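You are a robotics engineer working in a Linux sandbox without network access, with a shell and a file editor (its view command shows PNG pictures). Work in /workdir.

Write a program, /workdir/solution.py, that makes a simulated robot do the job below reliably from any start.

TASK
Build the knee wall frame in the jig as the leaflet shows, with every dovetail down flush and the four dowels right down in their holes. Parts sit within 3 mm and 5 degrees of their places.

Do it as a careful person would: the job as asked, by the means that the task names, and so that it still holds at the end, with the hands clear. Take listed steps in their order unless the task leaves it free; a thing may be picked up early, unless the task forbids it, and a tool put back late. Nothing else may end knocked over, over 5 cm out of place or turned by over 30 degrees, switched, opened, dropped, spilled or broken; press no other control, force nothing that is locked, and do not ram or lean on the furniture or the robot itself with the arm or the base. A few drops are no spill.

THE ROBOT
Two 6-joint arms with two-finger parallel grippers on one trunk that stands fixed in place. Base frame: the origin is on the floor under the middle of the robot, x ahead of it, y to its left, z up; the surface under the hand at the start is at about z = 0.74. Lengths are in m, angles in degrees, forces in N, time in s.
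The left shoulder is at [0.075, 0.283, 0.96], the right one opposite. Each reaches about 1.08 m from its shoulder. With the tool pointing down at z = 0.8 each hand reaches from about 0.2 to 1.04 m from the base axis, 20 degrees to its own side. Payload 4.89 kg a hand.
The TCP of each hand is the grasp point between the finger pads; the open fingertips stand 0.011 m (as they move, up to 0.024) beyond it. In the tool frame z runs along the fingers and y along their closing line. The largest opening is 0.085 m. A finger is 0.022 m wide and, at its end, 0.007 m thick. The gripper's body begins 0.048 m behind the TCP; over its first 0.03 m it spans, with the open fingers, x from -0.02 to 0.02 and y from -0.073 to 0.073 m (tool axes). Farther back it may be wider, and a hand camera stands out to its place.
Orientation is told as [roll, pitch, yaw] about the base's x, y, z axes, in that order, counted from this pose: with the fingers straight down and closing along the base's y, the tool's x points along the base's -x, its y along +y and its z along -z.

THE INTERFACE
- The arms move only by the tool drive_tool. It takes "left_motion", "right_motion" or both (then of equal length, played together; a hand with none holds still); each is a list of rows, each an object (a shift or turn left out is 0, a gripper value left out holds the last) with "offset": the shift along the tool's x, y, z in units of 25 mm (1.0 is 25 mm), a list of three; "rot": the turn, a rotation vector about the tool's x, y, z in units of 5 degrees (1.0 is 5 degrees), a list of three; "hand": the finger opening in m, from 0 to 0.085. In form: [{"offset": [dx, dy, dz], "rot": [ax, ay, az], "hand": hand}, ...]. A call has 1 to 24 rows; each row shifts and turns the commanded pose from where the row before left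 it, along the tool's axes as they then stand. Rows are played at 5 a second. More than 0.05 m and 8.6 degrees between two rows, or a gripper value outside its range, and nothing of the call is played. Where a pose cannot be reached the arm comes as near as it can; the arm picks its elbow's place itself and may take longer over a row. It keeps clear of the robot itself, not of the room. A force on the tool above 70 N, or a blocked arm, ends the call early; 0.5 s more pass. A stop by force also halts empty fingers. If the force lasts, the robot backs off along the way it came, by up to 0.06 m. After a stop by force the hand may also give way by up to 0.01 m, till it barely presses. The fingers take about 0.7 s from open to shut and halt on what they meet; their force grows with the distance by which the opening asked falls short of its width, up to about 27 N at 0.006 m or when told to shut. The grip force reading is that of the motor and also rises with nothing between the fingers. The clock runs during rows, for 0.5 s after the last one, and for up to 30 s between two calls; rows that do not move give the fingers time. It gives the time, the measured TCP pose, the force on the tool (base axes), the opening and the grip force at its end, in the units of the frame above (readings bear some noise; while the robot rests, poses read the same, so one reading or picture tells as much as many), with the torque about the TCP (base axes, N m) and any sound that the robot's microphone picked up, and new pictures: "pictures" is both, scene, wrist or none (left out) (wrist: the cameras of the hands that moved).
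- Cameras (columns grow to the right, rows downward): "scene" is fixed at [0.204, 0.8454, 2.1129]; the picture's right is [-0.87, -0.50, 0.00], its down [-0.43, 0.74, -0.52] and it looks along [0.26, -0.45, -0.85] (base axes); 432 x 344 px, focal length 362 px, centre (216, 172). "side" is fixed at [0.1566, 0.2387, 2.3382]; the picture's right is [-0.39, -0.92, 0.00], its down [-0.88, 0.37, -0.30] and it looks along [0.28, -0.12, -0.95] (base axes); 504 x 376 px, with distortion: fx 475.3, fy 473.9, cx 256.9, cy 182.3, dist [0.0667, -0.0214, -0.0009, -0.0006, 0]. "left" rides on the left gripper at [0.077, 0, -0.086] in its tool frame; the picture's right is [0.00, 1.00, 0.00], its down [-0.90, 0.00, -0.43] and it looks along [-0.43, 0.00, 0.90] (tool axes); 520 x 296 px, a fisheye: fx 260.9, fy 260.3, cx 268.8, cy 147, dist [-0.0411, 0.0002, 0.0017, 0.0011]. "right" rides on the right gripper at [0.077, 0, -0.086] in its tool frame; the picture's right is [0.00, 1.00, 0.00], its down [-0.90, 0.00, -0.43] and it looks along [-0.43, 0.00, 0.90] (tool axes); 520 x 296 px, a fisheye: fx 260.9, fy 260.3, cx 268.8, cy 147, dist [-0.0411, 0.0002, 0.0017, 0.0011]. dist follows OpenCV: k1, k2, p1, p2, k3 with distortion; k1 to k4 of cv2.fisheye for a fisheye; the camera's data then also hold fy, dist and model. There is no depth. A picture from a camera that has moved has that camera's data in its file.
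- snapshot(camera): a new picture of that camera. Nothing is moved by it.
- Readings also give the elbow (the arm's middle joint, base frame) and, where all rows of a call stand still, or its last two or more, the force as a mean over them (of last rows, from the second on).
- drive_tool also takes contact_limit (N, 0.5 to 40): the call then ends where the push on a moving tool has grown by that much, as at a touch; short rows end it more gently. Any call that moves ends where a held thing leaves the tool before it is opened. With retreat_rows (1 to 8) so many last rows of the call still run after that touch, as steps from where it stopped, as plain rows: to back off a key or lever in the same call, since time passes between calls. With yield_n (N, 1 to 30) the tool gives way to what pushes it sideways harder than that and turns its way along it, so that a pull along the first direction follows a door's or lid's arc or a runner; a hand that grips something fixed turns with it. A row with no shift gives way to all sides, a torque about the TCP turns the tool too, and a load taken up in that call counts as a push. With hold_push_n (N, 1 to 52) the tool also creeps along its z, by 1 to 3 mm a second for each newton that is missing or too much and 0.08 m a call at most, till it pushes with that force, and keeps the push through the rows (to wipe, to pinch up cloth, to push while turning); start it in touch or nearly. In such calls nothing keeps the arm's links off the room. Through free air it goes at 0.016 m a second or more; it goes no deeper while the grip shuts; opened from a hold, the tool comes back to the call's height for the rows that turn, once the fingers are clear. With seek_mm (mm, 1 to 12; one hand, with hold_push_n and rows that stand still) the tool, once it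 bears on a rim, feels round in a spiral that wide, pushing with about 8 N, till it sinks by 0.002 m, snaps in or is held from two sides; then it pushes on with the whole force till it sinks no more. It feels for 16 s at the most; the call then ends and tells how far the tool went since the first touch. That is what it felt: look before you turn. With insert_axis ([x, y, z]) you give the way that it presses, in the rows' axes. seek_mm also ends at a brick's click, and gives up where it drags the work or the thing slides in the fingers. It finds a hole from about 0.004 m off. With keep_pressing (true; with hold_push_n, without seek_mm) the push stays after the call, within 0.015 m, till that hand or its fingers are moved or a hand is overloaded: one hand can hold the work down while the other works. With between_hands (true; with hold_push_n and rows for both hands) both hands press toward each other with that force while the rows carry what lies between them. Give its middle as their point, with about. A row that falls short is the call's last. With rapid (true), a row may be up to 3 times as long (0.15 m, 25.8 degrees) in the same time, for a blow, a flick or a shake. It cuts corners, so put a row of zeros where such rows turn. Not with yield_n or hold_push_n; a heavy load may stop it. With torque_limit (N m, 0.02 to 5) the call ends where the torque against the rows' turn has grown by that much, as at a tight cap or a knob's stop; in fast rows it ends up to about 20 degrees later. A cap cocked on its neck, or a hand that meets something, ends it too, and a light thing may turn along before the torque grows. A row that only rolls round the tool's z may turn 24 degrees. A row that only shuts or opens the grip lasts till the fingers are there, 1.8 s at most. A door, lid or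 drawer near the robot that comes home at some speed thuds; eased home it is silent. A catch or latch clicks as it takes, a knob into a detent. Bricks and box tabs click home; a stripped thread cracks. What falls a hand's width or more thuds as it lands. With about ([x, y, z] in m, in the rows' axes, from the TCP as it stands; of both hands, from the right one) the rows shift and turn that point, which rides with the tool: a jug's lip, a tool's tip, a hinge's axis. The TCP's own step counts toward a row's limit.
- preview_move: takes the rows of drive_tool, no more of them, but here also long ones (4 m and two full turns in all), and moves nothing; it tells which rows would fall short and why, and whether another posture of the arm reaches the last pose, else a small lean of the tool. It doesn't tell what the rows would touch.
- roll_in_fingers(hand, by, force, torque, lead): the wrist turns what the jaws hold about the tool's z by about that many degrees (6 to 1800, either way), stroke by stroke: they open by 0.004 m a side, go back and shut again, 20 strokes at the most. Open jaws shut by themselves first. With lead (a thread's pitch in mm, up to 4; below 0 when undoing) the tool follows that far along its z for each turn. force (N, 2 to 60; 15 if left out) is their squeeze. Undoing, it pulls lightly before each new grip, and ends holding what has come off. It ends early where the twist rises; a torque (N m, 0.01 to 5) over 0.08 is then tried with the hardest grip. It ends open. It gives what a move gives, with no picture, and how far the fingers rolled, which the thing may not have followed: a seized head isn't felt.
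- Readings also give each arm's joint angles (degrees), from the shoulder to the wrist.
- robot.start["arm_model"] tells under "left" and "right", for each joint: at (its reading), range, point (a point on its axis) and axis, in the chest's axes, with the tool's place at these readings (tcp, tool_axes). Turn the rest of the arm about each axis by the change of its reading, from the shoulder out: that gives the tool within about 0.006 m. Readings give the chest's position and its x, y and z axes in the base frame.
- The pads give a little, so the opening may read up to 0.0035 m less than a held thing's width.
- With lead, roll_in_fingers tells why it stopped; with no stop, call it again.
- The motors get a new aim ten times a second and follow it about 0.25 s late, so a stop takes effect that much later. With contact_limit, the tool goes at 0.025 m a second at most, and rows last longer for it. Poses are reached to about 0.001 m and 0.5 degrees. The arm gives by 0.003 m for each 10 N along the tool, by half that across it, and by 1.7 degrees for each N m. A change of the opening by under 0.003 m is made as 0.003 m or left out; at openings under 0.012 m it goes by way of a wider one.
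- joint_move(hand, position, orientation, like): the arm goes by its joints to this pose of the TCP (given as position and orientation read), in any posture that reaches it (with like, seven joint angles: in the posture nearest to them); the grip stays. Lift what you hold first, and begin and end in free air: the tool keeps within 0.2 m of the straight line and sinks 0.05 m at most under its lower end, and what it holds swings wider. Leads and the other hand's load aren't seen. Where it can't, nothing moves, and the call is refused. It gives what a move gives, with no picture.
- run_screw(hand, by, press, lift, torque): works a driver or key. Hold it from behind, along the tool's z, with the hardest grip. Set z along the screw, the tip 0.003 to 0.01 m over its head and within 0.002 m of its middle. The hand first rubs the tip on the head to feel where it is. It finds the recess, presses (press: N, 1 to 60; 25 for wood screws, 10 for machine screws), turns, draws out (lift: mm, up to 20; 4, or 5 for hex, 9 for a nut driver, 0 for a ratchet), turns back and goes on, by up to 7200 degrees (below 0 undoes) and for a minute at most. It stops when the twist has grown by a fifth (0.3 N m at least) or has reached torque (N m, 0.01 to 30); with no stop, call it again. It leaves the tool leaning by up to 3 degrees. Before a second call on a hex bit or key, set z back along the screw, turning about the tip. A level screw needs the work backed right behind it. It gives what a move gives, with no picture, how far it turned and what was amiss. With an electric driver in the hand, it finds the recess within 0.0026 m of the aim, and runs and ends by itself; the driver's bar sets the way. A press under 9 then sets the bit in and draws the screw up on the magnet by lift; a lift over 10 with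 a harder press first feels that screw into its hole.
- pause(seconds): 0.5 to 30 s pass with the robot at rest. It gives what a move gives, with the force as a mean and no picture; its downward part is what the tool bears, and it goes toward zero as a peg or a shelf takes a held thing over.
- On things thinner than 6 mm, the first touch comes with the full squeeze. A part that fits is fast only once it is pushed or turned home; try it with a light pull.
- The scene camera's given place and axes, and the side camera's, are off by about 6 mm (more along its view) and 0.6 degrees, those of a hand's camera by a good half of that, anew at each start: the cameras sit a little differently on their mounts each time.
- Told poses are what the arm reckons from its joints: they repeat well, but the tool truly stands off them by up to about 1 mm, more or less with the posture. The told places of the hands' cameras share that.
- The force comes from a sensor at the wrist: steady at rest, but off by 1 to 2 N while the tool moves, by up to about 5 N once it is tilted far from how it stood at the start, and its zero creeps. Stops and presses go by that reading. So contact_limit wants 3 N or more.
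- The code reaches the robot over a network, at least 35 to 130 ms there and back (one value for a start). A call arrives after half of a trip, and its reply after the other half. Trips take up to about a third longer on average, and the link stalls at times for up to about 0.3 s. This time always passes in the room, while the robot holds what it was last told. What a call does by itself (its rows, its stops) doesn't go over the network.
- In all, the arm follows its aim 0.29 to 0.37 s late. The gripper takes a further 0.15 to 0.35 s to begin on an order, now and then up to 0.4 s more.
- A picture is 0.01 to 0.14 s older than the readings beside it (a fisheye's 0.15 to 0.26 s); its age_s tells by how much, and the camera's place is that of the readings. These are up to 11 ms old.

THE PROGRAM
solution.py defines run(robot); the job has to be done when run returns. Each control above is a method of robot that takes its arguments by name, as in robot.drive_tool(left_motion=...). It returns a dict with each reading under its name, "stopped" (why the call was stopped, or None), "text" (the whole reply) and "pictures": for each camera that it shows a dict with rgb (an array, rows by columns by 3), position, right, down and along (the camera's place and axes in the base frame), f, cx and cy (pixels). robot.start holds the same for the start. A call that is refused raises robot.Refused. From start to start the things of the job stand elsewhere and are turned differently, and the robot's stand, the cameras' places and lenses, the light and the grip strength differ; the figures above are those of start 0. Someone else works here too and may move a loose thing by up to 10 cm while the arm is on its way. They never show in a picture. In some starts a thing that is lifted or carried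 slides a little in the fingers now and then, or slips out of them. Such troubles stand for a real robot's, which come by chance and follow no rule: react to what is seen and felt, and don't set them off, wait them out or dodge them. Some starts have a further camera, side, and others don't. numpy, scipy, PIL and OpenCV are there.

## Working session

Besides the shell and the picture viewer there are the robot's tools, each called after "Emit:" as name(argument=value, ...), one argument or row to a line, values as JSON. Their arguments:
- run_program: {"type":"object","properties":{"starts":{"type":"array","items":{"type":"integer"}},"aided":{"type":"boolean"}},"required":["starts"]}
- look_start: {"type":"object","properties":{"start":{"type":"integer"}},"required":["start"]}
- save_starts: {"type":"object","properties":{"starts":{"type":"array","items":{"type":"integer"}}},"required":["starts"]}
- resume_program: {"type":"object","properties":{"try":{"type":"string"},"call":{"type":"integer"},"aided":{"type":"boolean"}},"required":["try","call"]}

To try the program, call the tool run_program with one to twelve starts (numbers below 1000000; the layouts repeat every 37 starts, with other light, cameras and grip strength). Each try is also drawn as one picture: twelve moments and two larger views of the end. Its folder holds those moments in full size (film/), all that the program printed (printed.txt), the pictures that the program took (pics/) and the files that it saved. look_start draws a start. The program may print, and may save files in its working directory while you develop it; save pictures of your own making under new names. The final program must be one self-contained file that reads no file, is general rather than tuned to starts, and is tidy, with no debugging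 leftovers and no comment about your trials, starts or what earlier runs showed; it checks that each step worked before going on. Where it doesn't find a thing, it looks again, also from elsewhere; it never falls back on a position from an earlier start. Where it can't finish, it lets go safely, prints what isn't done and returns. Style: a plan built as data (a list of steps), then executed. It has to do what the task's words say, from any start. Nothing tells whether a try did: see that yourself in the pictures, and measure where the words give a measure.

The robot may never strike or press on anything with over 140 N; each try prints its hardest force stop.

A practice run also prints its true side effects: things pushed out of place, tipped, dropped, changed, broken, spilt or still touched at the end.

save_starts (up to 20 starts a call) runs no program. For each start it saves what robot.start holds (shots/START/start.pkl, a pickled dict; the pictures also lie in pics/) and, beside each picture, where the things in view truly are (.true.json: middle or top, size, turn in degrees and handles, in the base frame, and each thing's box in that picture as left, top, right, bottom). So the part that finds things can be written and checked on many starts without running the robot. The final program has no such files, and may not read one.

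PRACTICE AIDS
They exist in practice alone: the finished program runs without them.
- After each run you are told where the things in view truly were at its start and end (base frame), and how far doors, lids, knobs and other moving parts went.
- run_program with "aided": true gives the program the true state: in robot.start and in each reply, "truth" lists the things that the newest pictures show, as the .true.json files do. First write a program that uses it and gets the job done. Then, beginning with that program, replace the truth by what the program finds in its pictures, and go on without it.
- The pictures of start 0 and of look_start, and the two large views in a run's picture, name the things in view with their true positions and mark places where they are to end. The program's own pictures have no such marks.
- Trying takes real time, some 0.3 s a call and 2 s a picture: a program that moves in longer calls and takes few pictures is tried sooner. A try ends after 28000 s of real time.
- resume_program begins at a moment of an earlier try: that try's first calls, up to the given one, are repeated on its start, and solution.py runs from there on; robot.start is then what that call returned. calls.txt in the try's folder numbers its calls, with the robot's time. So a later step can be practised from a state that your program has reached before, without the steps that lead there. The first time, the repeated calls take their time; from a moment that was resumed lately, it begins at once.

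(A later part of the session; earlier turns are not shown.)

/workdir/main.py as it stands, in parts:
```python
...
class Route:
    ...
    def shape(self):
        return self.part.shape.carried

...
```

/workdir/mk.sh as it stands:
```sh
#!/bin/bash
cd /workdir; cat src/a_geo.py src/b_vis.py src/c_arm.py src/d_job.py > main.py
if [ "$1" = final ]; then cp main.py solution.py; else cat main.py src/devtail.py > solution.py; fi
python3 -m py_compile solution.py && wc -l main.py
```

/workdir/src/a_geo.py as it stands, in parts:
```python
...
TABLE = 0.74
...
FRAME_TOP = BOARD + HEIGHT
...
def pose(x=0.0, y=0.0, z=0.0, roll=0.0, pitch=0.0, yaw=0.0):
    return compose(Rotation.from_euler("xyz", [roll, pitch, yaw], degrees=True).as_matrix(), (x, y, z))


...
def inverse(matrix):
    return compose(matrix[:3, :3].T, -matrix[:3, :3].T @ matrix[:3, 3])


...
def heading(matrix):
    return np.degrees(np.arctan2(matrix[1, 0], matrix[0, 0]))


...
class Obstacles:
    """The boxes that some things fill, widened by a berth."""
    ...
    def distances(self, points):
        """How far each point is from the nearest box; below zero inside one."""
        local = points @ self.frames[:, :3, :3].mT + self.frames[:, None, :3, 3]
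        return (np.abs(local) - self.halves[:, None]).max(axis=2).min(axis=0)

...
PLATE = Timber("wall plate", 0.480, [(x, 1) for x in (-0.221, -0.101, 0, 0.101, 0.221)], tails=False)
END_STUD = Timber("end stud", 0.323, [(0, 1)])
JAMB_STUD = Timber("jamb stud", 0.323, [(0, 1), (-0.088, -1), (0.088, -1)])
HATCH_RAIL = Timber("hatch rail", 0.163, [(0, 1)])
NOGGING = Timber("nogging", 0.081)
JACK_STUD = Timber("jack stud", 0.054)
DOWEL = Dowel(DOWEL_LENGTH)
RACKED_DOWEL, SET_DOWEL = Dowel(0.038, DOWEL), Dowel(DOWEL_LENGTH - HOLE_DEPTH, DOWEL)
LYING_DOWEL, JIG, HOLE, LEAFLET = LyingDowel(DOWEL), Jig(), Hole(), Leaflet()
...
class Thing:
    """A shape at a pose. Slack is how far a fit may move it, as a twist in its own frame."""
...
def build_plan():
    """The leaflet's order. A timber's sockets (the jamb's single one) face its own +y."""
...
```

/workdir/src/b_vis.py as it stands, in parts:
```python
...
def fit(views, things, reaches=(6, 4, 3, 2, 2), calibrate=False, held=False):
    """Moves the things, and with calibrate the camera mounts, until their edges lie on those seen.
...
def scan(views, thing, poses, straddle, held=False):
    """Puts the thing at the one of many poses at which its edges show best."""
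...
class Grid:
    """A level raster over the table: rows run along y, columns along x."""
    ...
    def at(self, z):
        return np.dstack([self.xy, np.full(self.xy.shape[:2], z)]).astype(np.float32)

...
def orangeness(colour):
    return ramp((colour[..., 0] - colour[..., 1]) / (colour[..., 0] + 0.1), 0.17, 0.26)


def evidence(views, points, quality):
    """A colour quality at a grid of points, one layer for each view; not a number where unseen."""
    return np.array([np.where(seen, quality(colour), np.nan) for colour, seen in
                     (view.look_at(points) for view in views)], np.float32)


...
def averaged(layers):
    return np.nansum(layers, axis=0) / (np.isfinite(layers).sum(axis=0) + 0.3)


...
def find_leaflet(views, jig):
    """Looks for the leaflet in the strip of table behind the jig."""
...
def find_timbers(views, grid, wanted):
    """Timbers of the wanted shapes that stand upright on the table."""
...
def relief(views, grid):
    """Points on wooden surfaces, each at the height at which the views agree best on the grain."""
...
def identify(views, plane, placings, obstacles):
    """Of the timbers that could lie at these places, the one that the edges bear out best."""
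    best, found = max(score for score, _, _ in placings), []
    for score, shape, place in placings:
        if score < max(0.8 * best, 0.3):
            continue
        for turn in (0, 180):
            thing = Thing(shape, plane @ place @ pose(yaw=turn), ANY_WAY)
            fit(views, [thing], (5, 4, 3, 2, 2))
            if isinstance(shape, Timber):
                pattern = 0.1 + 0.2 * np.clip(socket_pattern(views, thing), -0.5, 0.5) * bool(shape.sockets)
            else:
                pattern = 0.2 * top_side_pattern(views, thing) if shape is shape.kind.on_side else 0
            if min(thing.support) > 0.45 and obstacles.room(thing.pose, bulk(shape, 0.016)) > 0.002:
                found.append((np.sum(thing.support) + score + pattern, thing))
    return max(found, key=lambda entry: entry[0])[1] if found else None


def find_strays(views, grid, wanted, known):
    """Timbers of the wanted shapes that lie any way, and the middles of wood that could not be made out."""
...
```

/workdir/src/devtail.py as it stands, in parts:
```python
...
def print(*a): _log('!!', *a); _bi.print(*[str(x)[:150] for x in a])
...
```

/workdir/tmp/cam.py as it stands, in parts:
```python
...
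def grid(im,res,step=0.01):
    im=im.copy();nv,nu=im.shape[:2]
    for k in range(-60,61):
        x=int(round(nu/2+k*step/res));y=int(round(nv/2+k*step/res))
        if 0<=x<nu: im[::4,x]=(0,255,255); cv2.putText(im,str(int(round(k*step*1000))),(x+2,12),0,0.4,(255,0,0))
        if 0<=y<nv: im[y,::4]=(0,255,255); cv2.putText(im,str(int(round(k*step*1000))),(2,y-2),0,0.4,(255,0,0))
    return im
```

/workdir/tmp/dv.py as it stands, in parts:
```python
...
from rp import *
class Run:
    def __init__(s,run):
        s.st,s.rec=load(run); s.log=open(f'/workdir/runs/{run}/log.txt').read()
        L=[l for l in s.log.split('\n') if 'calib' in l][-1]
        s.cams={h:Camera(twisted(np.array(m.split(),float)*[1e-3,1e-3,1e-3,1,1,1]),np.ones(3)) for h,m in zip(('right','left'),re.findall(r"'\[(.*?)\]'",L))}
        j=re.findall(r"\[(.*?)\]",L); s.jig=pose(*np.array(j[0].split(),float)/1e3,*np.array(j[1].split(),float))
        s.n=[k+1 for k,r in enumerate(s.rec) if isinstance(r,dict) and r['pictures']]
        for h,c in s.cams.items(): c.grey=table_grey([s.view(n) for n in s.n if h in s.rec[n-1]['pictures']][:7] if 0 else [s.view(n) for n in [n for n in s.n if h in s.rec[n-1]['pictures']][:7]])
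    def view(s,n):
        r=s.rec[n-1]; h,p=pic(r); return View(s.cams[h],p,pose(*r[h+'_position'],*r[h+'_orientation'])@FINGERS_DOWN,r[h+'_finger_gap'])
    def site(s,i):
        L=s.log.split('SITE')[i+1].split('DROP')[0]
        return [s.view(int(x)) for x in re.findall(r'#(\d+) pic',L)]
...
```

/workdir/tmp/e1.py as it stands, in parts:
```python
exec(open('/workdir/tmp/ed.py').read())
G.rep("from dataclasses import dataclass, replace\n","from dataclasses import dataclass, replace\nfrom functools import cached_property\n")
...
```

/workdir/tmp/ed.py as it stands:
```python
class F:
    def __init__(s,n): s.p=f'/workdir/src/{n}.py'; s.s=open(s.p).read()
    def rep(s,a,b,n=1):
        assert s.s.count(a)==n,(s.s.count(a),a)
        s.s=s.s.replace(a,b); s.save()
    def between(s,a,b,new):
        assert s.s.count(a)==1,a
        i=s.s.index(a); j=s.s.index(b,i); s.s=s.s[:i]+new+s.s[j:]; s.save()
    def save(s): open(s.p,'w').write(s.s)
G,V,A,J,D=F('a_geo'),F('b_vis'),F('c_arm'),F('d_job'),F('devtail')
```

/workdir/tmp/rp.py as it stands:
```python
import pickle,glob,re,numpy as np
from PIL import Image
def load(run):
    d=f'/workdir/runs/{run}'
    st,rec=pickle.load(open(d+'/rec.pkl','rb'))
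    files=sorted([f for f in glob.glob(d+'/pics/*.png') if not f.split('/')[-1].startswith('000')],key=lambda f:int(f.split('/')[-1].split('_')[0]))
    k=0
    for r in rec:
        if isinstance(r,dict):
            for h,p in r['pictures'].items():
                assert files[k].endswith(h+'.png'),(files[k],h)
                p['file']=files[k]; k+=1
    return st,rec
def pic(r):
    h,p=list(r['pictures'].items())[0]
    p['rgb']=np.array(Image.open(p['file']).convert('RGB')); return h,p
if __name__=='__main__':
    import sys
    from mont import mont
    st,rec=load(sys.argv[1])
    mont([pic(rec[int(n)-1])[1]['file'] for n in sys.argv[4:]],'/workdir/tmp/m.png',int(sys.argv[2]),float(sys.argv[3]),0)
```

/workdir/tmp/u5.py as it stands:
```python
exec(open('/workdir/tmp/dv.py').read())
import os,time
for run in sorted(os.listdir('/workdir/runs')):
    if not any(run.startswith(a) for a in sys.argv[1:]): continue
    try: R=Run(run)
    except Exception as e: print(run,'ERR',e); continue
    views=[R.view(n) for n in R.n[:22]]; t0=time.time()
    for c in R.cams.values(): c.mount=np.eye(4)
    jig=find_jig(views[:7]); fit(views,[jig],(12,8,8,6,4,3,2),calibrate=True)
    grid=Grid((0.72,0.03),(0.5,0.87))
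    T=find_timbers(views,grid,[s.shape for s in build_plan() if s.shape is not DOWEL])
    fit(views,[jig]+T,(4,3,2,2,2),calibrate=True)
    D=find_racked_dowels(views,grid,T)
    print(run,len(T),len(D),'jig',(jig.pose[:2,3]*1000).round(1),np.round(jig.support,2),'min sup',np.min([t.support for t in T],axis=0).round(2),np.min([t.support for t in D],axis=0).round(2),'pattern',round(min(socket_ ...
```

```bash
cd /workdir; python3 - <<'E'
s=open('tmp/dv.py').read()
s=s.replace("h,p=pic(r); return View","h,p=pic(r); p['rgb']=gain(p['rgb']); return View")
s=s.replace("class Run:","import os\nGAIN=float(os.environ.get('GAIN',1))\ndef gain(im):\n    return im if GAIN==1 else np.clip(im*GAIN+np.random.default_rng(0).normal(size=im.shape)*(2 if GAIN<1 else 0),0,255).astype(np.uint8)\nclass Run:")
open('tmp/dv.py','w').write(s)
E
(GAIN=1.15 python3 tmp/u5.py 012_start22 012_start23 & GAIN=0.45 python3 tmp/u5.py 012_start18 012_start25; wait)
cat > tmp/u6.py <<'E'
exec(open('/workdir/tmp/dv.py').read())
R=Run('012_start22')
parts=R.log.split('SITE')
st=[l for l in R.log.split('\n') if 'stock' in l][0]
SH={'wall ':PLATE,'end s':END_STUD,'jamb ':JAMB_STUD,'hatch':HATCH_RAIL,'noggi':NOGGING,'jack ':JACK_STUD,'dowel':RACKED_DOWEL}
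known=[Thing(JIG,R.jig)]+[Thing(SH[m[0]],pose(*np.array(m[1].split(),float)/1e3,*np.array(m[2].split(),float))) for m in re.findall(r"([a-z][a-z ]{4})\[([^]]*)\]\[([^]]*)\]",st)]
for i in (3,5,7,8,15):
    L=parts[i+1]; site=np.array(re.findall(r"\[(.*?)\]",L)[0].split(),float)/1e3
    views=[R.view(int(x)) for x in re.findall(r'#(\d+) pic',L)]
    s,u=find_strays(views,Grid(site[:2],(0.3,0.3)),[PLATE,HATCH_RAIL],known)
    T=find_timbers(views,Grid(site[:2],(0.4,0.4)),[PLATE,HATCH_RAIL])
    d=lambda t:(t.shape.name,type(t.shape).__name__,(t.pose[:3,3]*1000).round().tolist(),round(heading(t.pose)),np.round(t.support,2).tolist())
    print(site,[d(t) for t in s],len(u),'\n   ',[d(t) for t in T])
E
python3 tmp/u6.py
```

```text
012_start22 11 4 jig [5.754e+02 2.000e-01] [0.93 0.89] min sup [0.95 0.94] [0.92 0.75] pattern 0.61 14
012_start23 12 4 jig [574.7  49.4] [0.91 0.85] min sup [0.93 0.96] [0.93 0.9 ] pattern 0.72 12
012_start18 12 4 jig [624.6 149.7] [0.87 0.84] min sup [0.95 0.95] [0.92 0.78] pattern 0.7 15
012_start25 12 4 jig [575.2  -0. ] [0.89 0.79] min sup [0.95 0.98] [0.87 0.85] pattern 0.78 14
[ 0.4955 -0.1799  0.815 ] [] 2 
    [('wall plate', 'Timber', [615.0, -300.0, 803.0], 3, [1.0, 1.0])]
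[ 0.5402 -0.3172  0.8024] [('wall plate', 'Timber', [615.0, -300.0, 802.0], 3, [0.99, 1.0]), ('hatch rail', 'Toppled', [608.0, -584.0, 803.0], 2, [0.9, 0.52])] 0 
    [('wall plate', 'Timber', [615.0, -300.0, 803.0], 3, [0.99, 0.99]), ('hatch rail', 'Timber', [591.0, -584.0, 803.0], 1, [1.0, 1.0])]
[ 0.5637 -0.3114  0.8034] [('hatch rail', 'Toppled', [607.0, -584.0, 803.0], 2, [0.88, 0.54])] 1 
    [('wall plate', 'Timber', [615.0, -300.0, 803.0], 3, [0.99, 1.0]), ('hatch rail', 'Timber', [591.0, -584.0, 803.0], 2, [1.0, 1.0])]
[ 0.642  -0.4318  0.8037] [('hatch rail', 'Timber', [591.0, -585.0, 802.0], 2, [1.0, 1.0])] 1 
    [('wall plate', 'Timber', [615.0, -300.0, 803.0], 3, [0.97, 1.0]), ('hatch rail', 'Timber', [591.0, -585.0, 803.0], 2, [1.0, 1.0])]
[ 0.5653 -0.3051  0.8034] [] 2 
    [('wall plate', 'Timber', [615.0, -300.0, 803.0], 3, [0.99, 1.0]), ('hatch rail', 'Timber', [591.0, -585.0, 803.0], 2, [1.0, 1.0])]
```

```bash
cd /workdir; cat > tmp/u7.py <<'E'
exec(open('/workdir/tmp/u6.py').read().split('for i in')[0])
ims=[]
for i in (3,7,15):
    L=parts[i+1]; site=np.array(re.findall(r"\[(.*?)\]",L)[0].split(),float)/1e3
    views=[R.view(int(x)) for x in re.findall(r'#(\d+) pic',L)]
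    p,s=relief(views,Grid(site[:2],(0.3,0.3)))
    im=cv2.applyColorMap(np.clip((p[...,2]-0.76)/0.1*255,0,255).astype(np.uint8),cv2.COLORMAP_JET)*s[...,None]
    ims.append(cv2.resize(im[::-1],(520,520),interpolation=cv2.INTER_NEAREST))
cv2.imwrite('/workdir/tmp/m.png',np.vstack([np.hstack(ims),np.hstack([v.rgb[...,::-1] for v in views[1::2][:3]])]))
E
python3 tmp/u7.py
```

```text
(no output)
```

View /workdir/tmp/m.png

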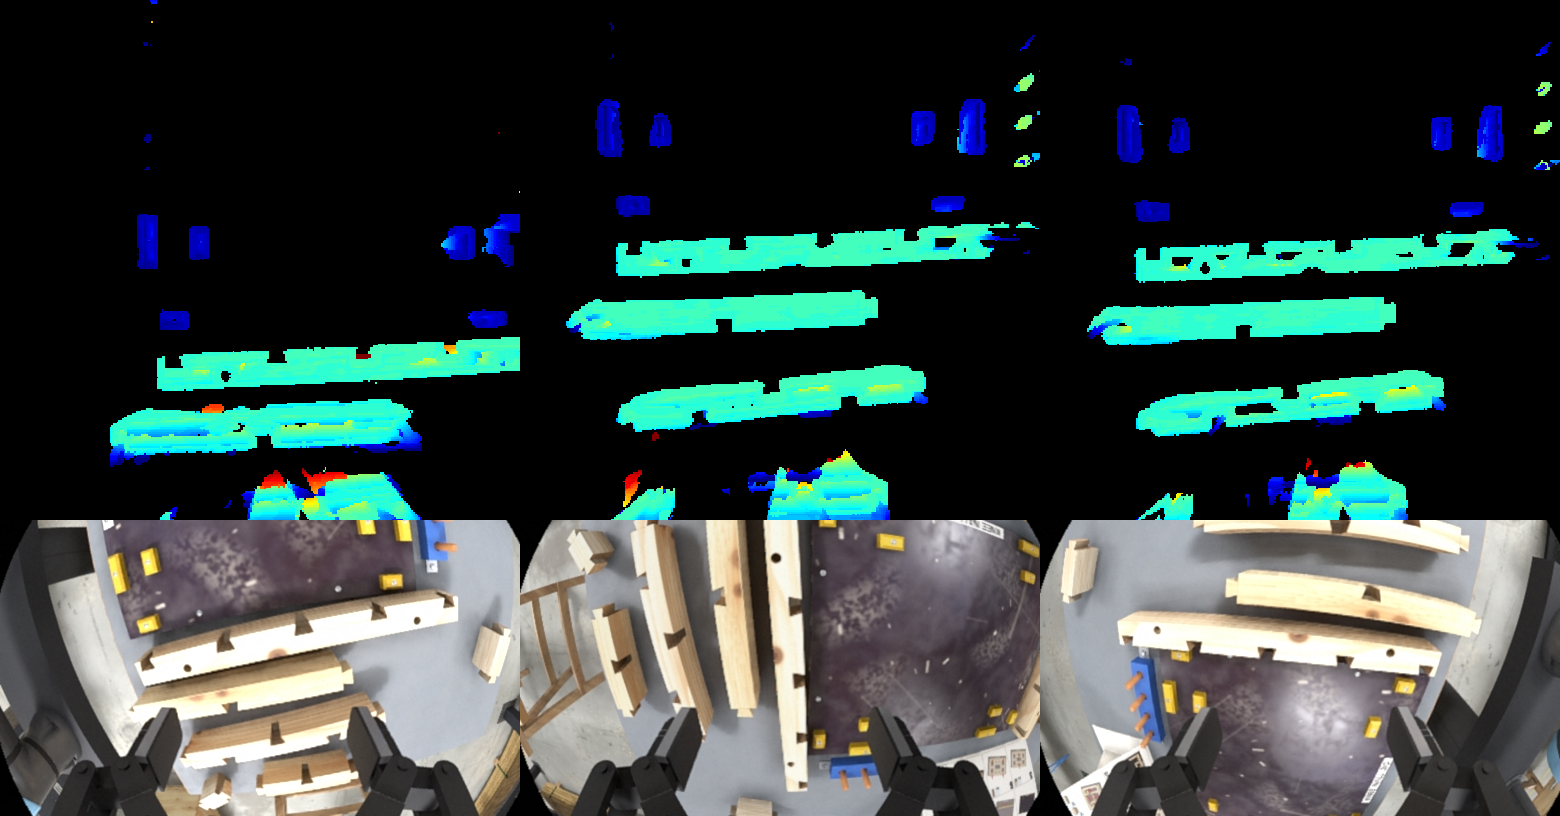

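```bash
cd /workdir; cat > tmp/e2.py <<'E'
exec(open('/workdir/tmp/ed.py').read())
V.rep("""            fit(views, [thing], (5, 4, 3, 2, 2))
            if isinstance""","""            scan(views, thing, [thing.pose @ pose(shift) for shift in np.arange(-1, 1, 0.02) * shape.body / 5], 0.002)
            fit(views, [thing], (5, 4, 3, 2, 2))
            if isinstance""")
E
python3 tmp/e2.py; ./mk.sh; python3 tmp/u6.py | grep -v '^   '; cat tmp/s1.py | head -30; grep -h 'fit  Hole' runs/012*/log.txt runs/011*/log.txt | awk '{print $4,$5,$11,$12}' | tr '\n' ';'; echo; sed -n 519,583p runs/012_start21/log.txt | cut -c1-210
```

```text
1704 main.py
[ 0.4955 -0.1799  0.815 ] [('wall plate', 'Timber', [615.0, -300.0, 802.0], 3, [1.0, 1.0])] 1 
[ 0.5402 -0.3172  0.8024] [('wall plate', 'Timber', [615.0, -300.0, 802.0], 3, [0.99, 1.0]), ('hatch rail', 'Timber', [591.0, -585.0, 803.0], 2, [1.0, 1.0])] 0 
[ 0.5637 -0.3114  0.8034] [('wall plate', 'Timber', [615.0, -300.0, 802.0], 3, [0.99, 1.0]), ('hatch rail', 'Timber', [591.0, -584.0, 803.0], 2, [1.0, 1.0])] 0 
[ 0.642  -0.4318  0.8037] [('wall plate', 'Timber', [615.0, -300.0, 802.0], 3, [0.96, 1.0]), ('hatch rail', 'Timber', [591.0, -585.0, 802.0], 2, [1.0, 1.0])] 0 
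[ 0.5653 -0.3051  0.8034] [('wall plate', 'Timber', [615.0, -300.0, 803.0], 3, [0.99, 1.0])] 1 
exec(open('/workdir/tmp/dv.py').read())
import time
def P(m): return np.round(m[:3,3],4).tolist(), np.round(Rotation.from_matrix(m[:3,:3]).as_euler('xyz',degrees=True),1).tolist()
NM={'wall':PLATE,'end ':END_STUD,'jamb':JAMB_STUD,'hatc':HATCH_RAIL,'dove':NOGGING,'jack':JACK_STUD}
for run,i in (('008_start7',0),('008_start8',0),('008_start8',1),('008_start8',2),('008_start11',0),('008_start10',0),('008_start9',0)):
    try: r=Run(run); V=r.site(i)
    except Exception as e: print(run,e); continue
    L=r.log.split('SITE')[i+1]; site=np.array(re.findall(r'\[(.*?)\]',L)[0].split(),float)/1e3
    n=[int(x) for x in re.findall(r'#(\d+) pic',L.split('DROP')[0])]
    T={(t['name'],tuple(t['centre'])):t for k in n for t in r.rec[k-1]['truth'] if 'dowel' not in t['name']}
    known=[Thing(JIG,r.jig)]; wanted=[]
    for t in T.values():
        sh=NM[t['name'][:4]]
        if t['tilt']<5 and t['centre'][2]>0.78: known.append(Thing(sh,pose(*t['centre'][:2],FRAME_TOP,yaw=t['yaw'])))
        elif np.abs(np.subtract(t['centre'],site)[:2]).max()<0.3: wanted.append(sh); print('  truth',t['name'],t['centre'],t['yaw'],t['tilt'])
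    t0=time.time(); S,U=find_strays(V,Grid(site[:2],(0.3,0.3)),wanted,known)
    print(run,i,len(V),round(time.time()-t0,1),np.round(U,2).tolist())
    for s in S: print('     ',s.shape.name,type(s.shape).__name__,s.shape.width,np.round(apply(s.pose,(0,0,-s.shape.height/2)),4),P(s.pose)[1],np.round(s.support,2))
[-1.36 0.39 [0.99 0.99];[0.85 0.18 [0.99 0.99];[-0.11 0.55 [0.99 0.99];[-1.58 0.50 [0.99 0.99];[-0.71 0.76 [0.66 0.74];[1.12 0.28 [0.99 0.99];[0.83 0.73 [0.99 0.91];[-0.36 0.32 [0.99 0.99];[-1.08 1.28 [0.99 0.99];[0.70 0.03 [0.99 0.99];[0.14 0.19 [0.74 0.83];[-1.01 1.16 [0.99 0.99];[-0.39 0.45 [0.83 0.91];[0.73 0.01 [0.99 0.99];[0.85 0.05 [0.99 0.99];[-0.05 0.34 [0.91 0.83];[-1.16 -0.57 [0.99 0.99];[0.72 -1.01 [0.99 0.99];[0.76 -1.13 [0.99 0.99];[-0.77 -0.38 [0.99 0.99];[-0.19 0.35 [0.83 0.66];[0.96 0.55 [0.74 0.66];[0.55 -0.50 [0.99 0.99];[-0.35 0.44 [0.66 0.66];[-0.54 -0.09 [0.99 0.99];[1.04 0.13 [0.99 0.99];[1.88 0.31 [0.99 0.99];[-0.01 0.19 [0.99 0.99];[-0.88 0.56 [0.91 0.99];[0.43 0.21 [0.99 0.99];[0.60 1.05 [0.99 0.99];[-0.39 0.51 [0.99 0.99];[-0.71 0.97 [0.99 0.99];[1.35 0.45 [0.99 0.99];[0.52 -0.27 [0.99 0.99];[-0.95 -0.51 [0.99 0.99];[0.97 -0.09 [0.99 0.99];[0.67 0.41 [0.99 0.99];[-1.31 -0.38 [0.99 0.99];
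== dowel at (-0.188, -0.161) in the jig
   route dowel right cost 27 open 0.028 grip [-0.0 0.0 1.5][180.0 0.0 180.0] grasp [895.5 -197.6 811.5][0.0 -0.0 -0.0] seat [437.4 -160.8 840.0][-0.0 -0.0 0.0]
#391 r t956 n13 [895.9 -198.2 950.9] [-0.1 0.2 0.0] F[-0.1 0.2 -0.8] T[0.01 -0.02 -0.03] g28.1  
#392 pic right 
   fit  dowel moved [0.01 -0.03 0.00 -0.00 0.00 0.00] sup [0.98 0.98] [895.5 -197.6 810.0][-0.0 0.0 -0.0] 
#393 r t959 n6 [895.7 -197.3 856.7] [-0.1 0.1 0.0] F[-0.1 0.4 -0.9] T[-0.01 0.00 0.00] g27.6  
#394 r t962 n11 [896.3 -198.1 811.4] [0.2 -0.2 0.0] F[0.0 0.5 -0.7] T[-0.02 0.01 -0.01] g27.6 {'contact_limit': 8} 
#395 r t964 n2 [896.3 -197.9 811.5] [0.2 -0.2 0.0] F[0.0 0.4 -0.7] T[-0.01 0.01 -0.01] g12.0  
#396 r t966 n5 [896.2 -198.0 841.4] [0.2 -0.2 0.0] F[0.2 0.6 -1.7] T[-0.05 0.04 -0.02] g12.0  
#397 r t968 n6 [896.5 -197.0 921.4] [0.2 -0.2 0.0] F[0.0 0.3 -1.3] T[0.00 -0.01 -0.01] g12.0  
#398 r t972 n16 [463.0 -161.4 922.3] [-0.1 -0.1 0.0] F[0.6 0.1 -1.1] T[0.03 0.07 0.01] g12.0  
#399 pic right 
   fit held dowel moved [0.02 0.31 -0.10 0.25 -0.02 -0.00] sup [0.77 0.50] [462.3 -161.1 920.7][0.2 0.1 0.1] tool [0.8 0.3 1.6][-179.7 -0.2 -180.0]
   fit held dowel moved [0.02 0.31 -0.10 0.25 -0.02 -0.00] sup [0.77 0.50] [462.3 -161.1 920.7][0.2 0.1 0.1] tool [0.8 0.3 1.6][-179.7 -0.2 -180.0]
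   fit held dowel moved [-0.81 0.57 1.89 -0.21 -0.47 -0.00] sup [0.70 0.55] [455.5 -160.9 900.3][-0.3 -14.4 0.1] tool [7.6 0.6 22.0][179.8 14.3 180.0]
   fit  Hole moved [-1.16 -0.57 -0.00 0.00 0.00 -0.00] sup [0.99 0.99] [436.2 -161.3 815.0][-0.0 -0.0 0.0] 
#400 r t975 n4 [436.8 -162.0 890.9] [-0.1 -0.1 0.1] F[0.2 0.7 -0.8] T[-0.06 0.04 0.01] g12.0  
#401 r t979 n19 [437.1 -161.6 841.6] [-0.1 -0.1 0.1] F[0.3 0.3 0.3] T[0.01 0.02 -0.01] g12.0 {'contact_limit': 9} stopped in row 19 (right hand): the force on the tool changed by as much as was asked; the comma
#402 pic right 
   fit held dowel moved [0.00 0.28 0.30 0.02 0.00 0.00] sup [0.39 0.23] [436.3 -161.3 840.3][-0.1 0.1 0.1] tool [0.8 0.3 1.3][-180.0 -0.2 180.0]
   fit held dowel moved [0.00 0.28 -0.20 0.02 0.00 0.00] sup [0.39 0.23] [436.3 -161.3 840.3][-0.1 0.1 0.1] tool [0.8 0.3 1.3][-180.0 -0.2 180.0]
   fit held dowel moved [-0.15 0.20 -0.57 0.02 0.18 0.00] sup [0.45 0.23] [431.1 -161.4 843.2][-0.1 -21.7 0.1] tool [6.0 0.2 -1.7][-180.0 21.6 180.0]
#403 r t982 n2 [437.1 -161.6 841.6] [-0.1 -0.1 0.1] F[0.1 0.2 -0.5] T[0.01 0.02 -0.01] g28.3  
#404 r t985 n9 [436.9 -161.9 981.7] [-0.1 -0.1 0.0] F[0.0 0.6 -1.2] T[-0.07 0.03 0.00] g28.3  
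#405 r t987 n3 [396.6 -161.2 930.6] [0.1 -0.2 0.0] F[0.5 0.6 -0.5] T[-0.06 0.07 0.02] g85.2  
#406 pic right 
   fit  dowel moved [0.23 -0.05 -0.14 -0.00 -0.00 -0.00] sup [0.97 0.98] [436.5 -161.4 839.8][-0.0 -0.0 0.0] 
== dowel at (+0.188, -0.161) in the jig
   route dowel right cost 19 open 0.028 grip [-0.0 0.0 1.5][180.0 0.0 180.0] grasp [895.6 -152.6 811.5][0.0 0.0 0.0] seat [813.8 -160.5 840.0][-0.0 -0.0 0.0]
#407 r t993 n14 [895.5 -151.6 948.7] [0.0 0.4 0.0] F[-0.3 0.3 -1.1] T[-0.04 -0.05 0.01] g28.1  
#408 pic right 
   fit  dowel moved [-0.08 0.15 0.00 -0.00 0.00 0.00] sup [0.98 0.98] [895.5 -152.4 810.0][-0.0 0.0 -0.0] 
#409 r t996 n6 [895.2 -153.0 856.2] [0.0 -0.1 0.0] F[-0.4 0.0 -0.3] T[0.04 -0.06 0.00] g28.1  
#410 r t999 n10 [895.3 -152.0 811.1] [0.0 -0.1 0.0] F[-0.4 0.0 -0.4] T[0.03 -0.04 0.01] g28.1 {'contact_limit': 8} 
#411 r t1001 n2 [895.3 -152.0 811.1] [0.0 -0.1 0.0] F[0.0 0.0 -0.5] T[0.03 0.02 0.02] g12.0  
#412 r t1003 n5 [895.5 -151.7 841.2] [0.0 -0.2 0.0] F[-0.2 0.5 -1.8] T[-0.05 -0.02 -0.01] g12.0  
#413 r t1004 n5 [896.0 -152.3 921.4] [0.0 -0.2 0.0] F[-0.5 0.2 -1.1] T[-0.02 -0.06 -0.02] g12.0  
#414 r t1006 n3 [838.2 -160.3 921.4] [0.0 0.0 0.0] F[0.5 0.6 -1.0] T[-0.04 0.08 -0.02] g12.0  
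#415 pic right 
   fit held dowel moved [0.05 0.69 0.58 -0.05 -0.20 -0.00] sup [0.64 0.94] [838.4 -159.5 920.8][-0.1 -0.1 0.0] tool [-0.2 0.7 0.5][179.9 0.1 180.0]
   fit held dowel moved [0.05 0.69 0.09 -0.04 -0.22 -0.00] sup [0.62 0.94] [838.4 -159.5 920.8][-0.0 -0.1 0.0] tool [-0.2 0.7 0.5][180.0 0.1 180.0]
   fit held dowel moved [-1.48 0.68 1.25 -0.12 -0.85 -0.00] sup [0.72 0.55] [830.9 -159.5 897.1][-0.1 -16.8 0.0] tool [7.3 0.7 24.2][179.9 16.8 180.0]
   fit  Hole moved [0.72 -1.01 -0.00 0.00 0.00 -0.00] sup [0.99 0.99] [814.5 -161.5 815.0][-0.0 -0.0 0.0] 
#416 r t1009 n3 [813.6 -161.5 889.5] [0.0 0.0 0.0] F[0.2 0.2 -0.5] T[0.01 0.02 0.00] g12.0  
#417 r t1010 n2 [815.2 -161.4 889.7] [0.0 0.0 0.0] F[-0.1 0.3 -0.7] T[-0.01 0.00 0.01] g12.0  
#418 r t1011 n2 [814.1 -161.4 888.7] [-0.4 0.4 0.0] F[0.0 0.1 -0.9] T[0.02 0.02 0.00] g12.0  
#419 r t1016 n19 [814.2 -162.1 840.2] [0.2 0.3 0.0] F[-1.1 -1.2 6.2] T[-0.08 -0.03 0.01] g12.0 {'contact_limit': 9} 
#420 pic right 
   fit held dowel moved [0.01 0.21 0.93 -0.03 -0.01 0.00] sup [0.29 0.88] [814.5 -161.9 840.6][0.2 0.2 -0.0] tool [-0.2 0.2 -0.4][180.0 0.1 180.0]
   fit held dowel moved [0.01 0.20 0.44 -0.03 -0.00 0.00] sup [0.29 0.88] [814.5 -161.9 840.6][0.2 0.2 -0.0] tool [-0.2 0.2 -0.4][180.0 0.1 180.0]
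   fit held dowel moved [0.54 0.44 -0.81 -0.02 -0.22 0.00] sup [0.24 0.88] [817.5 -161.6 835.2][0.2 -18.0 -0.1] tool [-3.2 0.4 5.0][180.0 18.3 180.0]
#421 r t1020 n2 [814.3 -162.1 840.2] [0.2 0.3 0.0] F[-0.5 0.3 -0.5] T[-0.02 -0.08 0.00] g28.3  
#422 r t1022 n9 [814.2 -162.0 977.1] [0.2 0.3 0.0] F[0.1 0.6 -1.3] T[-0.05 0.01 0.00] g28.3  
#423 r t1024 n3 [774.2 -162.0 930.0] [0.2 -0.2 0.0] F[0.3 0.5 -0.6] T[-0.03 0.06 0.00] g85.2  
#424 pic right 
   fit  dowel moved [0.07 0.19 0.15 0.00 -0.00 -0.00] sup [0.97 0.98] [814.6 -161.3 843.2][-0.0 -0.0 0.0] 
#425 r t1028 n3 [814.7 -161.5 917.3] [-0.1 0.2 0.0] F[-0.3 0.2 -1.1] T[0.01 -0.03 0.00] g0.0  
#426 r t1030 n4 [814.8 -161.6 877.1] [-0.1 -0.1 0.4] F[-0.1 0.0 -0.6] T[0.03 -0.01 0.01] g0.0  
#427 r t1032 n18 [815.4 -161.5 863.7] [-0.1 -0.1 0.4] F[-1.0 0.2 1.6] T[-0.01 -0.01 -0.01] g0.0 {'contact_limit': 18} stopped in row 10 (right hand): the force on the tool changed by as much as was asked; the c
#428 r t1034 n3 [815.0 -161.4 913.4] [-0.1 -0.1 0.4] F[-0.2 0.2 -1.6] T[0.00 -0.04 -0.02] g0.0  
#429 r t1035 n3 [814.9 -161.5 929.9] [-0.1 -0.1 0.4] F[-0.6 0.2 -1.4] T[0.00 -0.09 -0.02] g0.0  
#430 r t1037 n3 [774.4 -161.0 930.0] [0.3 0.0 -0.1] F[0.2 0.0 -0.6] T[0.03 0.04 0.00] g85.2  
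#431 pic right 
   fit  dowel moved [0.07 0.24 -0.51 0.00 -0.00 0.00] sup [0.97 0.98] [814.6 -161.3 841.5][-0.0 -0.0 0.0] 
== dowel at (+0.188, +0.161) in the jig
```

```bash
cd /workdir; for f in runs/0{04,05,06,07,08,09,10,11,12}*/log.txt; do grep -B3 -E '^#.*left the tool' $f 2>/dev/null | grep -E '^#' | tail -n 40 | awk -v f=${f:5:12} '{print f, $0}' | grep -v pic | sed -E 's/ \[[^]]*\] F\[[^]]*\] T\[[^]]*\]//; s/\(.*//' | cut -c1-120; done | head -70; sed -n 603,622p runs/012_start25/log.txt | cut -c1-180
```

```text
007_start0/l #223 r t452 n5 [608.9 -555.6 820.7] g38.0  
007_start0/l #224 r t453 n5 [608.6 -555.5 888.2] g0.0  stopped in row 5 
007_start6/l #67 r t153 n5 [676.8 -352.9 821.1] g38.1  
007_start6/l #68 r t155 n5 [676.5 -352.0 888.4] g0.0  stopped in row 5 
007_start6/l #107 r t238 n4 [675.6 -359.8 821.5] g38.1  
007_start6/l #108 r t240 n5 [675.2 -358.9 887.2] g38.1  
007_start6/l #109 r t242 n14 [783.6 -175.1 886.4] g0.0  stopped in row 8 
008_start10/ #67 r t162 n4 [622.0 -345.5 820.5] g38.1  
008_start10/ #68 r t163 n5 [622.9 -345.4 888.5] g3.3  stopped in row 5 
008_start10/ #158 r t369 n5 [619.7 -349.2 821.2] g38.1  
008_start10/ #159 r t371 n5 [619.1 -348.3 889.6] g24.4  stopped in row 5 
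008_start11/ #177 r t377 n4 [734.7 -410.1 820.5] g38.1  
008_start11/ #178 r t378 n5 [735.3 -409.1 884.8] g0.0  stopped in row 4 
008_start7/l #253 l t542 n4 [847.5 594.3 820.5] g38.0  
008_start7/l #254 l t544 n5 [849.8 594.2 887.7] g38.0  
008_start7/l #255 l t548 n23 [730.6 229.2 887.9] g0.0  stopped in row 16 
008_start8/l #181 r t394 n4 [977.3 -354.0 822.6] g38.1  
008_start8/l #182 r t396 n5 [976.3 -354.1 887.0] g38.1  
008_start8/l #183 r t400 n20 [670.0 -165.0 888.0] g4.4  stopped in row 17 
008_start8/l #291 r t642 n5 [737.6 -543.3 820.8] g38.1  
008_start8/l #292 r t644 n5 [738.2 -544.3 888.2] g38.1  
008_start8/l #293 r t645 n21 [732.1 -395.2 887.2] g0.0  stopped in row 6 
008_start8/l #402 r t876 n21 [490.2 -117.0 861.6] g18.7  stopped in row 15 
010_start11/ #85 r t192 n5 [512.2 -307.1 821.4] g38.1  
010_start11/ #86 r t193 n5 [512.5 -306.9 889.5] g0.0  stopped in row 5 
010_start7/l #249 l t542 n5 [848.6 594.3 821.0] g38.0  
010_start7/l #250 l t544 n5 [849.0 594.6 889.2] g38.0  
010_start7/l #251 l t547 n20 [757.6 236.5 887.8] g0.0  stopped in row 13 
010_start8/l #182 r t406 n5 [976.6 -353.8 820.7] g38.1  
010_start8/l #183 r t408 n5 [977.0 -354.2 888.5] g38.1  
010_start8/l #184 r t412 n16 [672.3 -144.8 887.5] g19.1  stopped in row 14 
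011_start7/l #336 r t734 n2 [845.7 -56.8 811.5] g12.0  
011_start7/l #337 r t736 n5 [845.6 -56.5 841.9] g12.0  
011_start7/l #338 r t737 n5 [846.1 -57.5 921.4] g12.0  
011_start7/l #339 r t739 n19 [743.2 6.5 920.8] g0.0  stopped in row 5 
012_start21/ #67 r t167 n5 [652.6 -310.3 821.6] g37.9  
012_start21/ #68 r t168 n5 [653.5 -309.6 887.2] g9.6  stopped in row 5 
012_start25/ #104 r t234 n5 [527.1 -407.8 821.2] g38.1  
012_start25/ #105 r t236 n5 [526.3 -407.9 890.2] g38.1  
012_start25/ #106 r t240 n24 [566.0 -249.0 889.8] g0.0  stopped in row 22 
012_start25/ #338 l t741 n5 [690.9 573.5 820.3] g38.1  
012_start25/ #339 l t742 n5 [690.9 573.7 888.5] g38.1  
012_start25/ #340 l t745 n21 [699.4 257.4 888.4] g0.0  stopped in row 12 
012_start25/ #451 r t977 n11 [845.9 -108.0 811.4] g28.3 {'contact_limit': 8} 
012_start25/ #452 r t978 n2 [845.9 -108.0 811.5] g11.9  
012_start25/ #453 r t980 n5 [845.8 -109.2 841.7] g11.9  
012_start25/ #454 r t982 n5 [846.6 -108.1 907.5] g0.0  stopped in row 4 
== dowel at (-0.188, +0.161) in the jig
   route dowel right cost 28 open 0.028 grip [-0.0 0.0 1.5][180.0 0.0 180.0] grasp [845.5 -108.1 811.5][0.0 0.0 0.0] seat [386.7 160.8 840.0][0.0 -0.0 0.1]
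#447 r t970 n9 [846.0 -108.9 951.2] [0.1 0.0 0.0] F[-0.5 -1.6 -0.2] T[0.22 -0.05 -0.02] g28.3  
#448 pic right 
   fit  dowel moved [0.35 0.10 0.00 0.00 0.00 0.00] sup [0.98 0.98] [845.8 -108.0 810.0][0.0 0.0 0.0] 
#449 r t973 n6 [845.8 -107.3 856.8] [0.1 0.0 0.0] F[-0.7 -1.9 -0.5] T[0.27 -0.08 -0.02] g28.3  
#450 r t974 n2 [845.9 -108.2 856.8] [0.1 0.0 0.0] F[0.1 -1.3 -0.3] T[0.19 0.03 -0.02] g28.3  
#451 r t977 n11 [845.9 -108.0 811.4] [-0.4 -0.1 0.0] F[-0.4 -0.8 0.4] T[0.11 -0.07 -0.01] g28.3 {'contact_limit': 8} 
#452 r t978 n2 [845.9 -108.0 811.5] [-0.4 -0.1 0.0] F[-0.4 -1.0 0.3] T[0.15 -0.07 -0.01] g11.9  
#453 r t980 n5 [845.8 -109.2 841.7] [-0.4 -0.1 0.0] F[0.1 -1.0 0.0] T[0.14 0.03 -0.04] g11.9  
#454 r t982 n5 [846.6 -108.1 907.5] [-0.4 -0.2 0.0] F[0.0 -1.1 0.8] T[0.17 0.01 -0.03] g0.0  stopped in row 4 (right hand): the held thing left the tool; the commanded pose is now 
!! Setback: the right arm was stopped: stopped in row 4 (right hand): the held thing left the tool; the commanded pose is now the measured one.
#455 r t983 n2 [846.5 -108.1 907.5] [-0.4 -0.1 0.0] F[-0.5 -1.0 0.1] T[0.15 -0.06 -0.02] g0.0  
#456 r t984 n2 [846.5 -108.1 907.5] [-0.4 -0.1 0.0] F[-0.5 -0.9 -0.3] T[0.14 -0.06 -0.03] g28.0  
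== dowel at (-0.188, +0.161) in the jig
#457 r t985 n3 [846.1 -108.1 930.1] [-0.4 0.0 0.0] F[-0.6 -1.9 -0.5] T[0.27 -0.07 -0.03] g28.0  
#458 r t990 n20 [350.4 -619.7 1098.2] [-0.1 0.0 0.1] F[-0.3 -1.0 -0.4] T[0.16 -0.03 -0.02] g28.0  
#459 l t994 n14 [346.3 160.2 930.4] [0.1 -0.2 -0.3] F[-1.5 1.6 -0.1] T[-0.26 -0.18 -0.01] g84.7  
#460 pic left 
   fit  dowel moved [-0.02 -0.44 -0.04 -0.00 0.00 0.00] sup [0.03 0.23] [386.7 160.4 840.9][0.0 -0.0 0.1] 
```

```bash
cd /workdir; grep -n -E '^(==|!!|   (SITE|found|truth))' runs/011_start7/log.txt | sed -n '12,30p' | cut -c1-220; grep -n -E '^(==|!!|   (SITE|found|truth))' runs/008_start8/log.txt | tail -8 | cut -c1-220; cat tmp/t3.py | head -40; cat > tmp/u8.py <<'E'
exec(open('/workdir/tmp/dv.py').read())
for run in ('012_start15','012_start18','012_start19','012_start20','012_start21','012_start23','012_start25','011_start7','011_start8','011_start11'):
    R=Run(run); views=[R.view(n) for n in R.n[:22]]
    L=find_leaflet(views,Thing(JIG,R.jig)); m=inverse(R.jig)@L.pose
    print(run,R.jig[:2,3].round(3),m[:2,3].round(3),round(heading(m),1),L.support.round(2))
E
python3 tmp/u8.py
```

```text
344:== jack stud at (-0.135, +0.000) in the jig
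369:== dowel at (-0.188, -0.161) in the jig
394:== dowel at (+0.188, -0.161) in the jig
421:== dowel at (+0.188, +0.161) in the jig
449:== dowel at (-0.188, +0.161) in the jig
461:!! Setback: the right arm was stopped: stopped in row 5 (right hand): the held thing left the tool; the commanded pose is now the measured one.
464:== dowel at (-0.188, +0.161) in the jig
469:   SITE [742.8 6.7 920.9]
482:   found  unknown [] missing ['dowel']
483:   truth {('locating d', (0.792, 0.014, 0.758), -174.0, 90)}
484:   SITE [795.3 -130.0 815.0]
500:   found dowel/lying[793.4 14.1 764.0][0.0 0.0 96.1][0.82 0.66] unknown [] missing []
501:   truth {('locating d', (0.792, 0.014, 0.758), -174.0, 90)}
502:!! Setback: there is no way to take the dowel to its hole.
503:== dowel at (-0.188, +0.161) in the jig
508:   SITE [793.4 14.1 764.0]
521:   found dowel/lying[792.8 10.7 764.0][-0.0 -0.0 96.3][0.69 0.53] unknown [] missing []
522:   truth {('locating d', (0.792, 0.014, 0.758), -174.0, 90)}
523:!! Setback: there is no way to take the dowel to its hole.
517:   SITE [490.2 -117.0 861.6]
563:== jack stud at (-0.135, +0.000) in the jig
564:!! Setback: no jack stud is in sight and in reach.
597:== dowel at (-0.188, -0.161) in the jig
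620:== dowel at (+0.188, -0.161) in the jig
643:== dowel at (+0.188, +0.161) in the jig
668:== dowel at (-0.188, +0.161) in the jig
689:!! The frame is built and dowelled.
import sys,pickle,time
sys.path.insert(0,'/workdir/tmp')
exec(open('/workdir/main.py').read())
from lay import truth
class R: pass
NM={s.name.split()[-1] if s is NOGGING else s.name:s for s in (PLATE, END_STUD, JAMB_STUD, HATCH_RAIL, NOGGING, JACK_STUD)}
def setup(s,rng,lf=(0.30,0.22)):
    r=R(); r.start=pickle.load(open(f'/workdir/shots/{s}/start.pkl','rb')); b=Builder(r,build_plan()); T=truth(s); B=b.bench
    d=min([t['centre'] for t in T if 'dowel' in t['name']],key=lambda c:c[1]); B.jig=Thing(JIG,pose(d[0]-0.27,d[1]+0.198,FRAME_TOP))
    B.leaflet=Thing(LEAFLET, B.jig.pose@pose(*lf,TABLE-FRAME_TOP))
    B.loose+=[Thing(RACKED_DOWEL,pose(d[0],d[1]+0.045*k,0.81)) for k in range(4)]
    for t in T:
        if 'dowel' in t['name']: pass
        else: B.loose.append(Thing([v for k,v in NM.items() if k in t['name']][0],pose(*t['centre'][:2],0.803,yaw=t['yaw']+180*rng.integers(2))))
    covered = np.vstack([apply(B.jig.pose, JIG.points)] + [footprint(part) for part in B.loose])
    B.bounds = covered[:, :2].min(axis=0), covered[:, :2].max(axis=0)
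    return b,B
if __name__=='__main__':
  rng=np.random.default_rng(int(sys.argv[1]))
  for s in range(int(sys.argv[2]),37,int(sys.argv[3])):
    b,B=setup(s,rng,(0.26,0.20) if len(sys.argv)>4 else (0.30,0.22)); out=[]; t0=time.time()
    while b.todo:
        st=b.todo[0]
        ro=b.choose(st,[p for p in B.loose if p.shape.kind is st.shape])
        if ro:
            B.loose.remove(ro.part); yaw,lean=yaw_and_lean(ro.grasp)
            if ro.hold.cost>10 or ro.cost>500: out.append(f'{st.shape.name[:4]}:{ro.arm.name[0]} c{ro.hold.cost:.0f} l{lean[0]:.0f},{lean[1]:.0f}'+(' TWIN' if ro.cost>500 else ''))
        else: out.append('FAIL '+str(st))
        B.placed.append(Thing(st.shape,B.seat(st))); b.todo.pop(0)
    print(s,round(time.time()-t0),'|'.join(out))
012_start15 [ 0.675 -0.   ] [0.305 0.214] -2.7 [0.98 0.49]
012_start18 [0.625 0.15 ] [0.307 0.18 ] 2.3 [0.96 0.47]
012_start19 [0.676 0.   ] [0.306 0.248] 1.0 [0.96 0.39]
012_start20 [ 0.575 -0.   ] [0.297 0.144] 1.3 [0.99 0.24]
012_start21 [0.626 0.   ] [0.309 0.21 ] 2.0 [0.97 0.35]
012_start23 [0.575 0.049] [0.292 0.319] -1.1 [0.8  0.29]
012_start25 [0.575 0.   ] [0.287 0.224] -6.6 [0.98 0.46]
011_start7 [0.575 0.05 ] [0.308 0.166] 1.9 [0.97 0.36]
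011_start8 [0.625 0.05 ] [0.303 0.219] -0.1 [0.97 0.49]
011_start11 [0.525 0.   ] [0.309 0.202] -1.8 [0.95 0.33]
```

```bash
cd /workdir; cat > tmp/u9.py <<'E'
exec(open('/workdir/tmp/dv.py').read())
import time
from scipy import ndimage
R=Run('011_start7'); parts=R.log.split('SITE')
jig=Thing(JIG,R.jig); plan=build_plan()
known=[jig]+[Thing(s.shape,R.jig@pose(s.x,s.y,0.025*(s.shape is DOWEL),yaw=s.yaw)) for s in plan[:15]]
ims=[];ims2=[]
for i in (0,1,2):
    L=parts[i+1].split('found')[0]; site=np.array(re.findall(r"\[(.*?)\]",L)[0].split(),float)/1e3
    views=[R.view(int(x)) for x in re.findall(r'#(\d+) pic',L)]
    t0=time.time(); grid=Grid(site[:2],(0.27,0.27),0.003)
    points=np.array([grid.at(z) for z in np.arange(TABLE-0.012,FRAME_TOP+0.07,0.004)])
    o=np.array([averaged(evidence(views,p,orangeness)) for p in points])
    print(len(views),time.time()-t0)
    m=o>0.4; d=Obstacles(known).distances(points[m]); o2=o*0; o2[m]=o[m]*(d>0)
    ims.append(np.hstack([cv2.resize((a.max(0)[::-1]*255).astype(np.uint8),(260,260)) for a in (o,o2)]))
    v=views[len(views)//2]; ims2.append(np.vstack([v.rgb[...,::-1],np.repeat((orangeness(v.image)*255).astype(np.uint8)[...,None],3,2)]))
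cv2.imwrite('/workdir/tmp/m.png',np.vstack([np.repeat(np.hstack(ims)[...,None],3,2),np.hstack(ims2)]))
E
python3 tmp/u9.py
```

```text
6 0.6725847721099854
7 0.8973281383514404
6 0.8480105400085449
```

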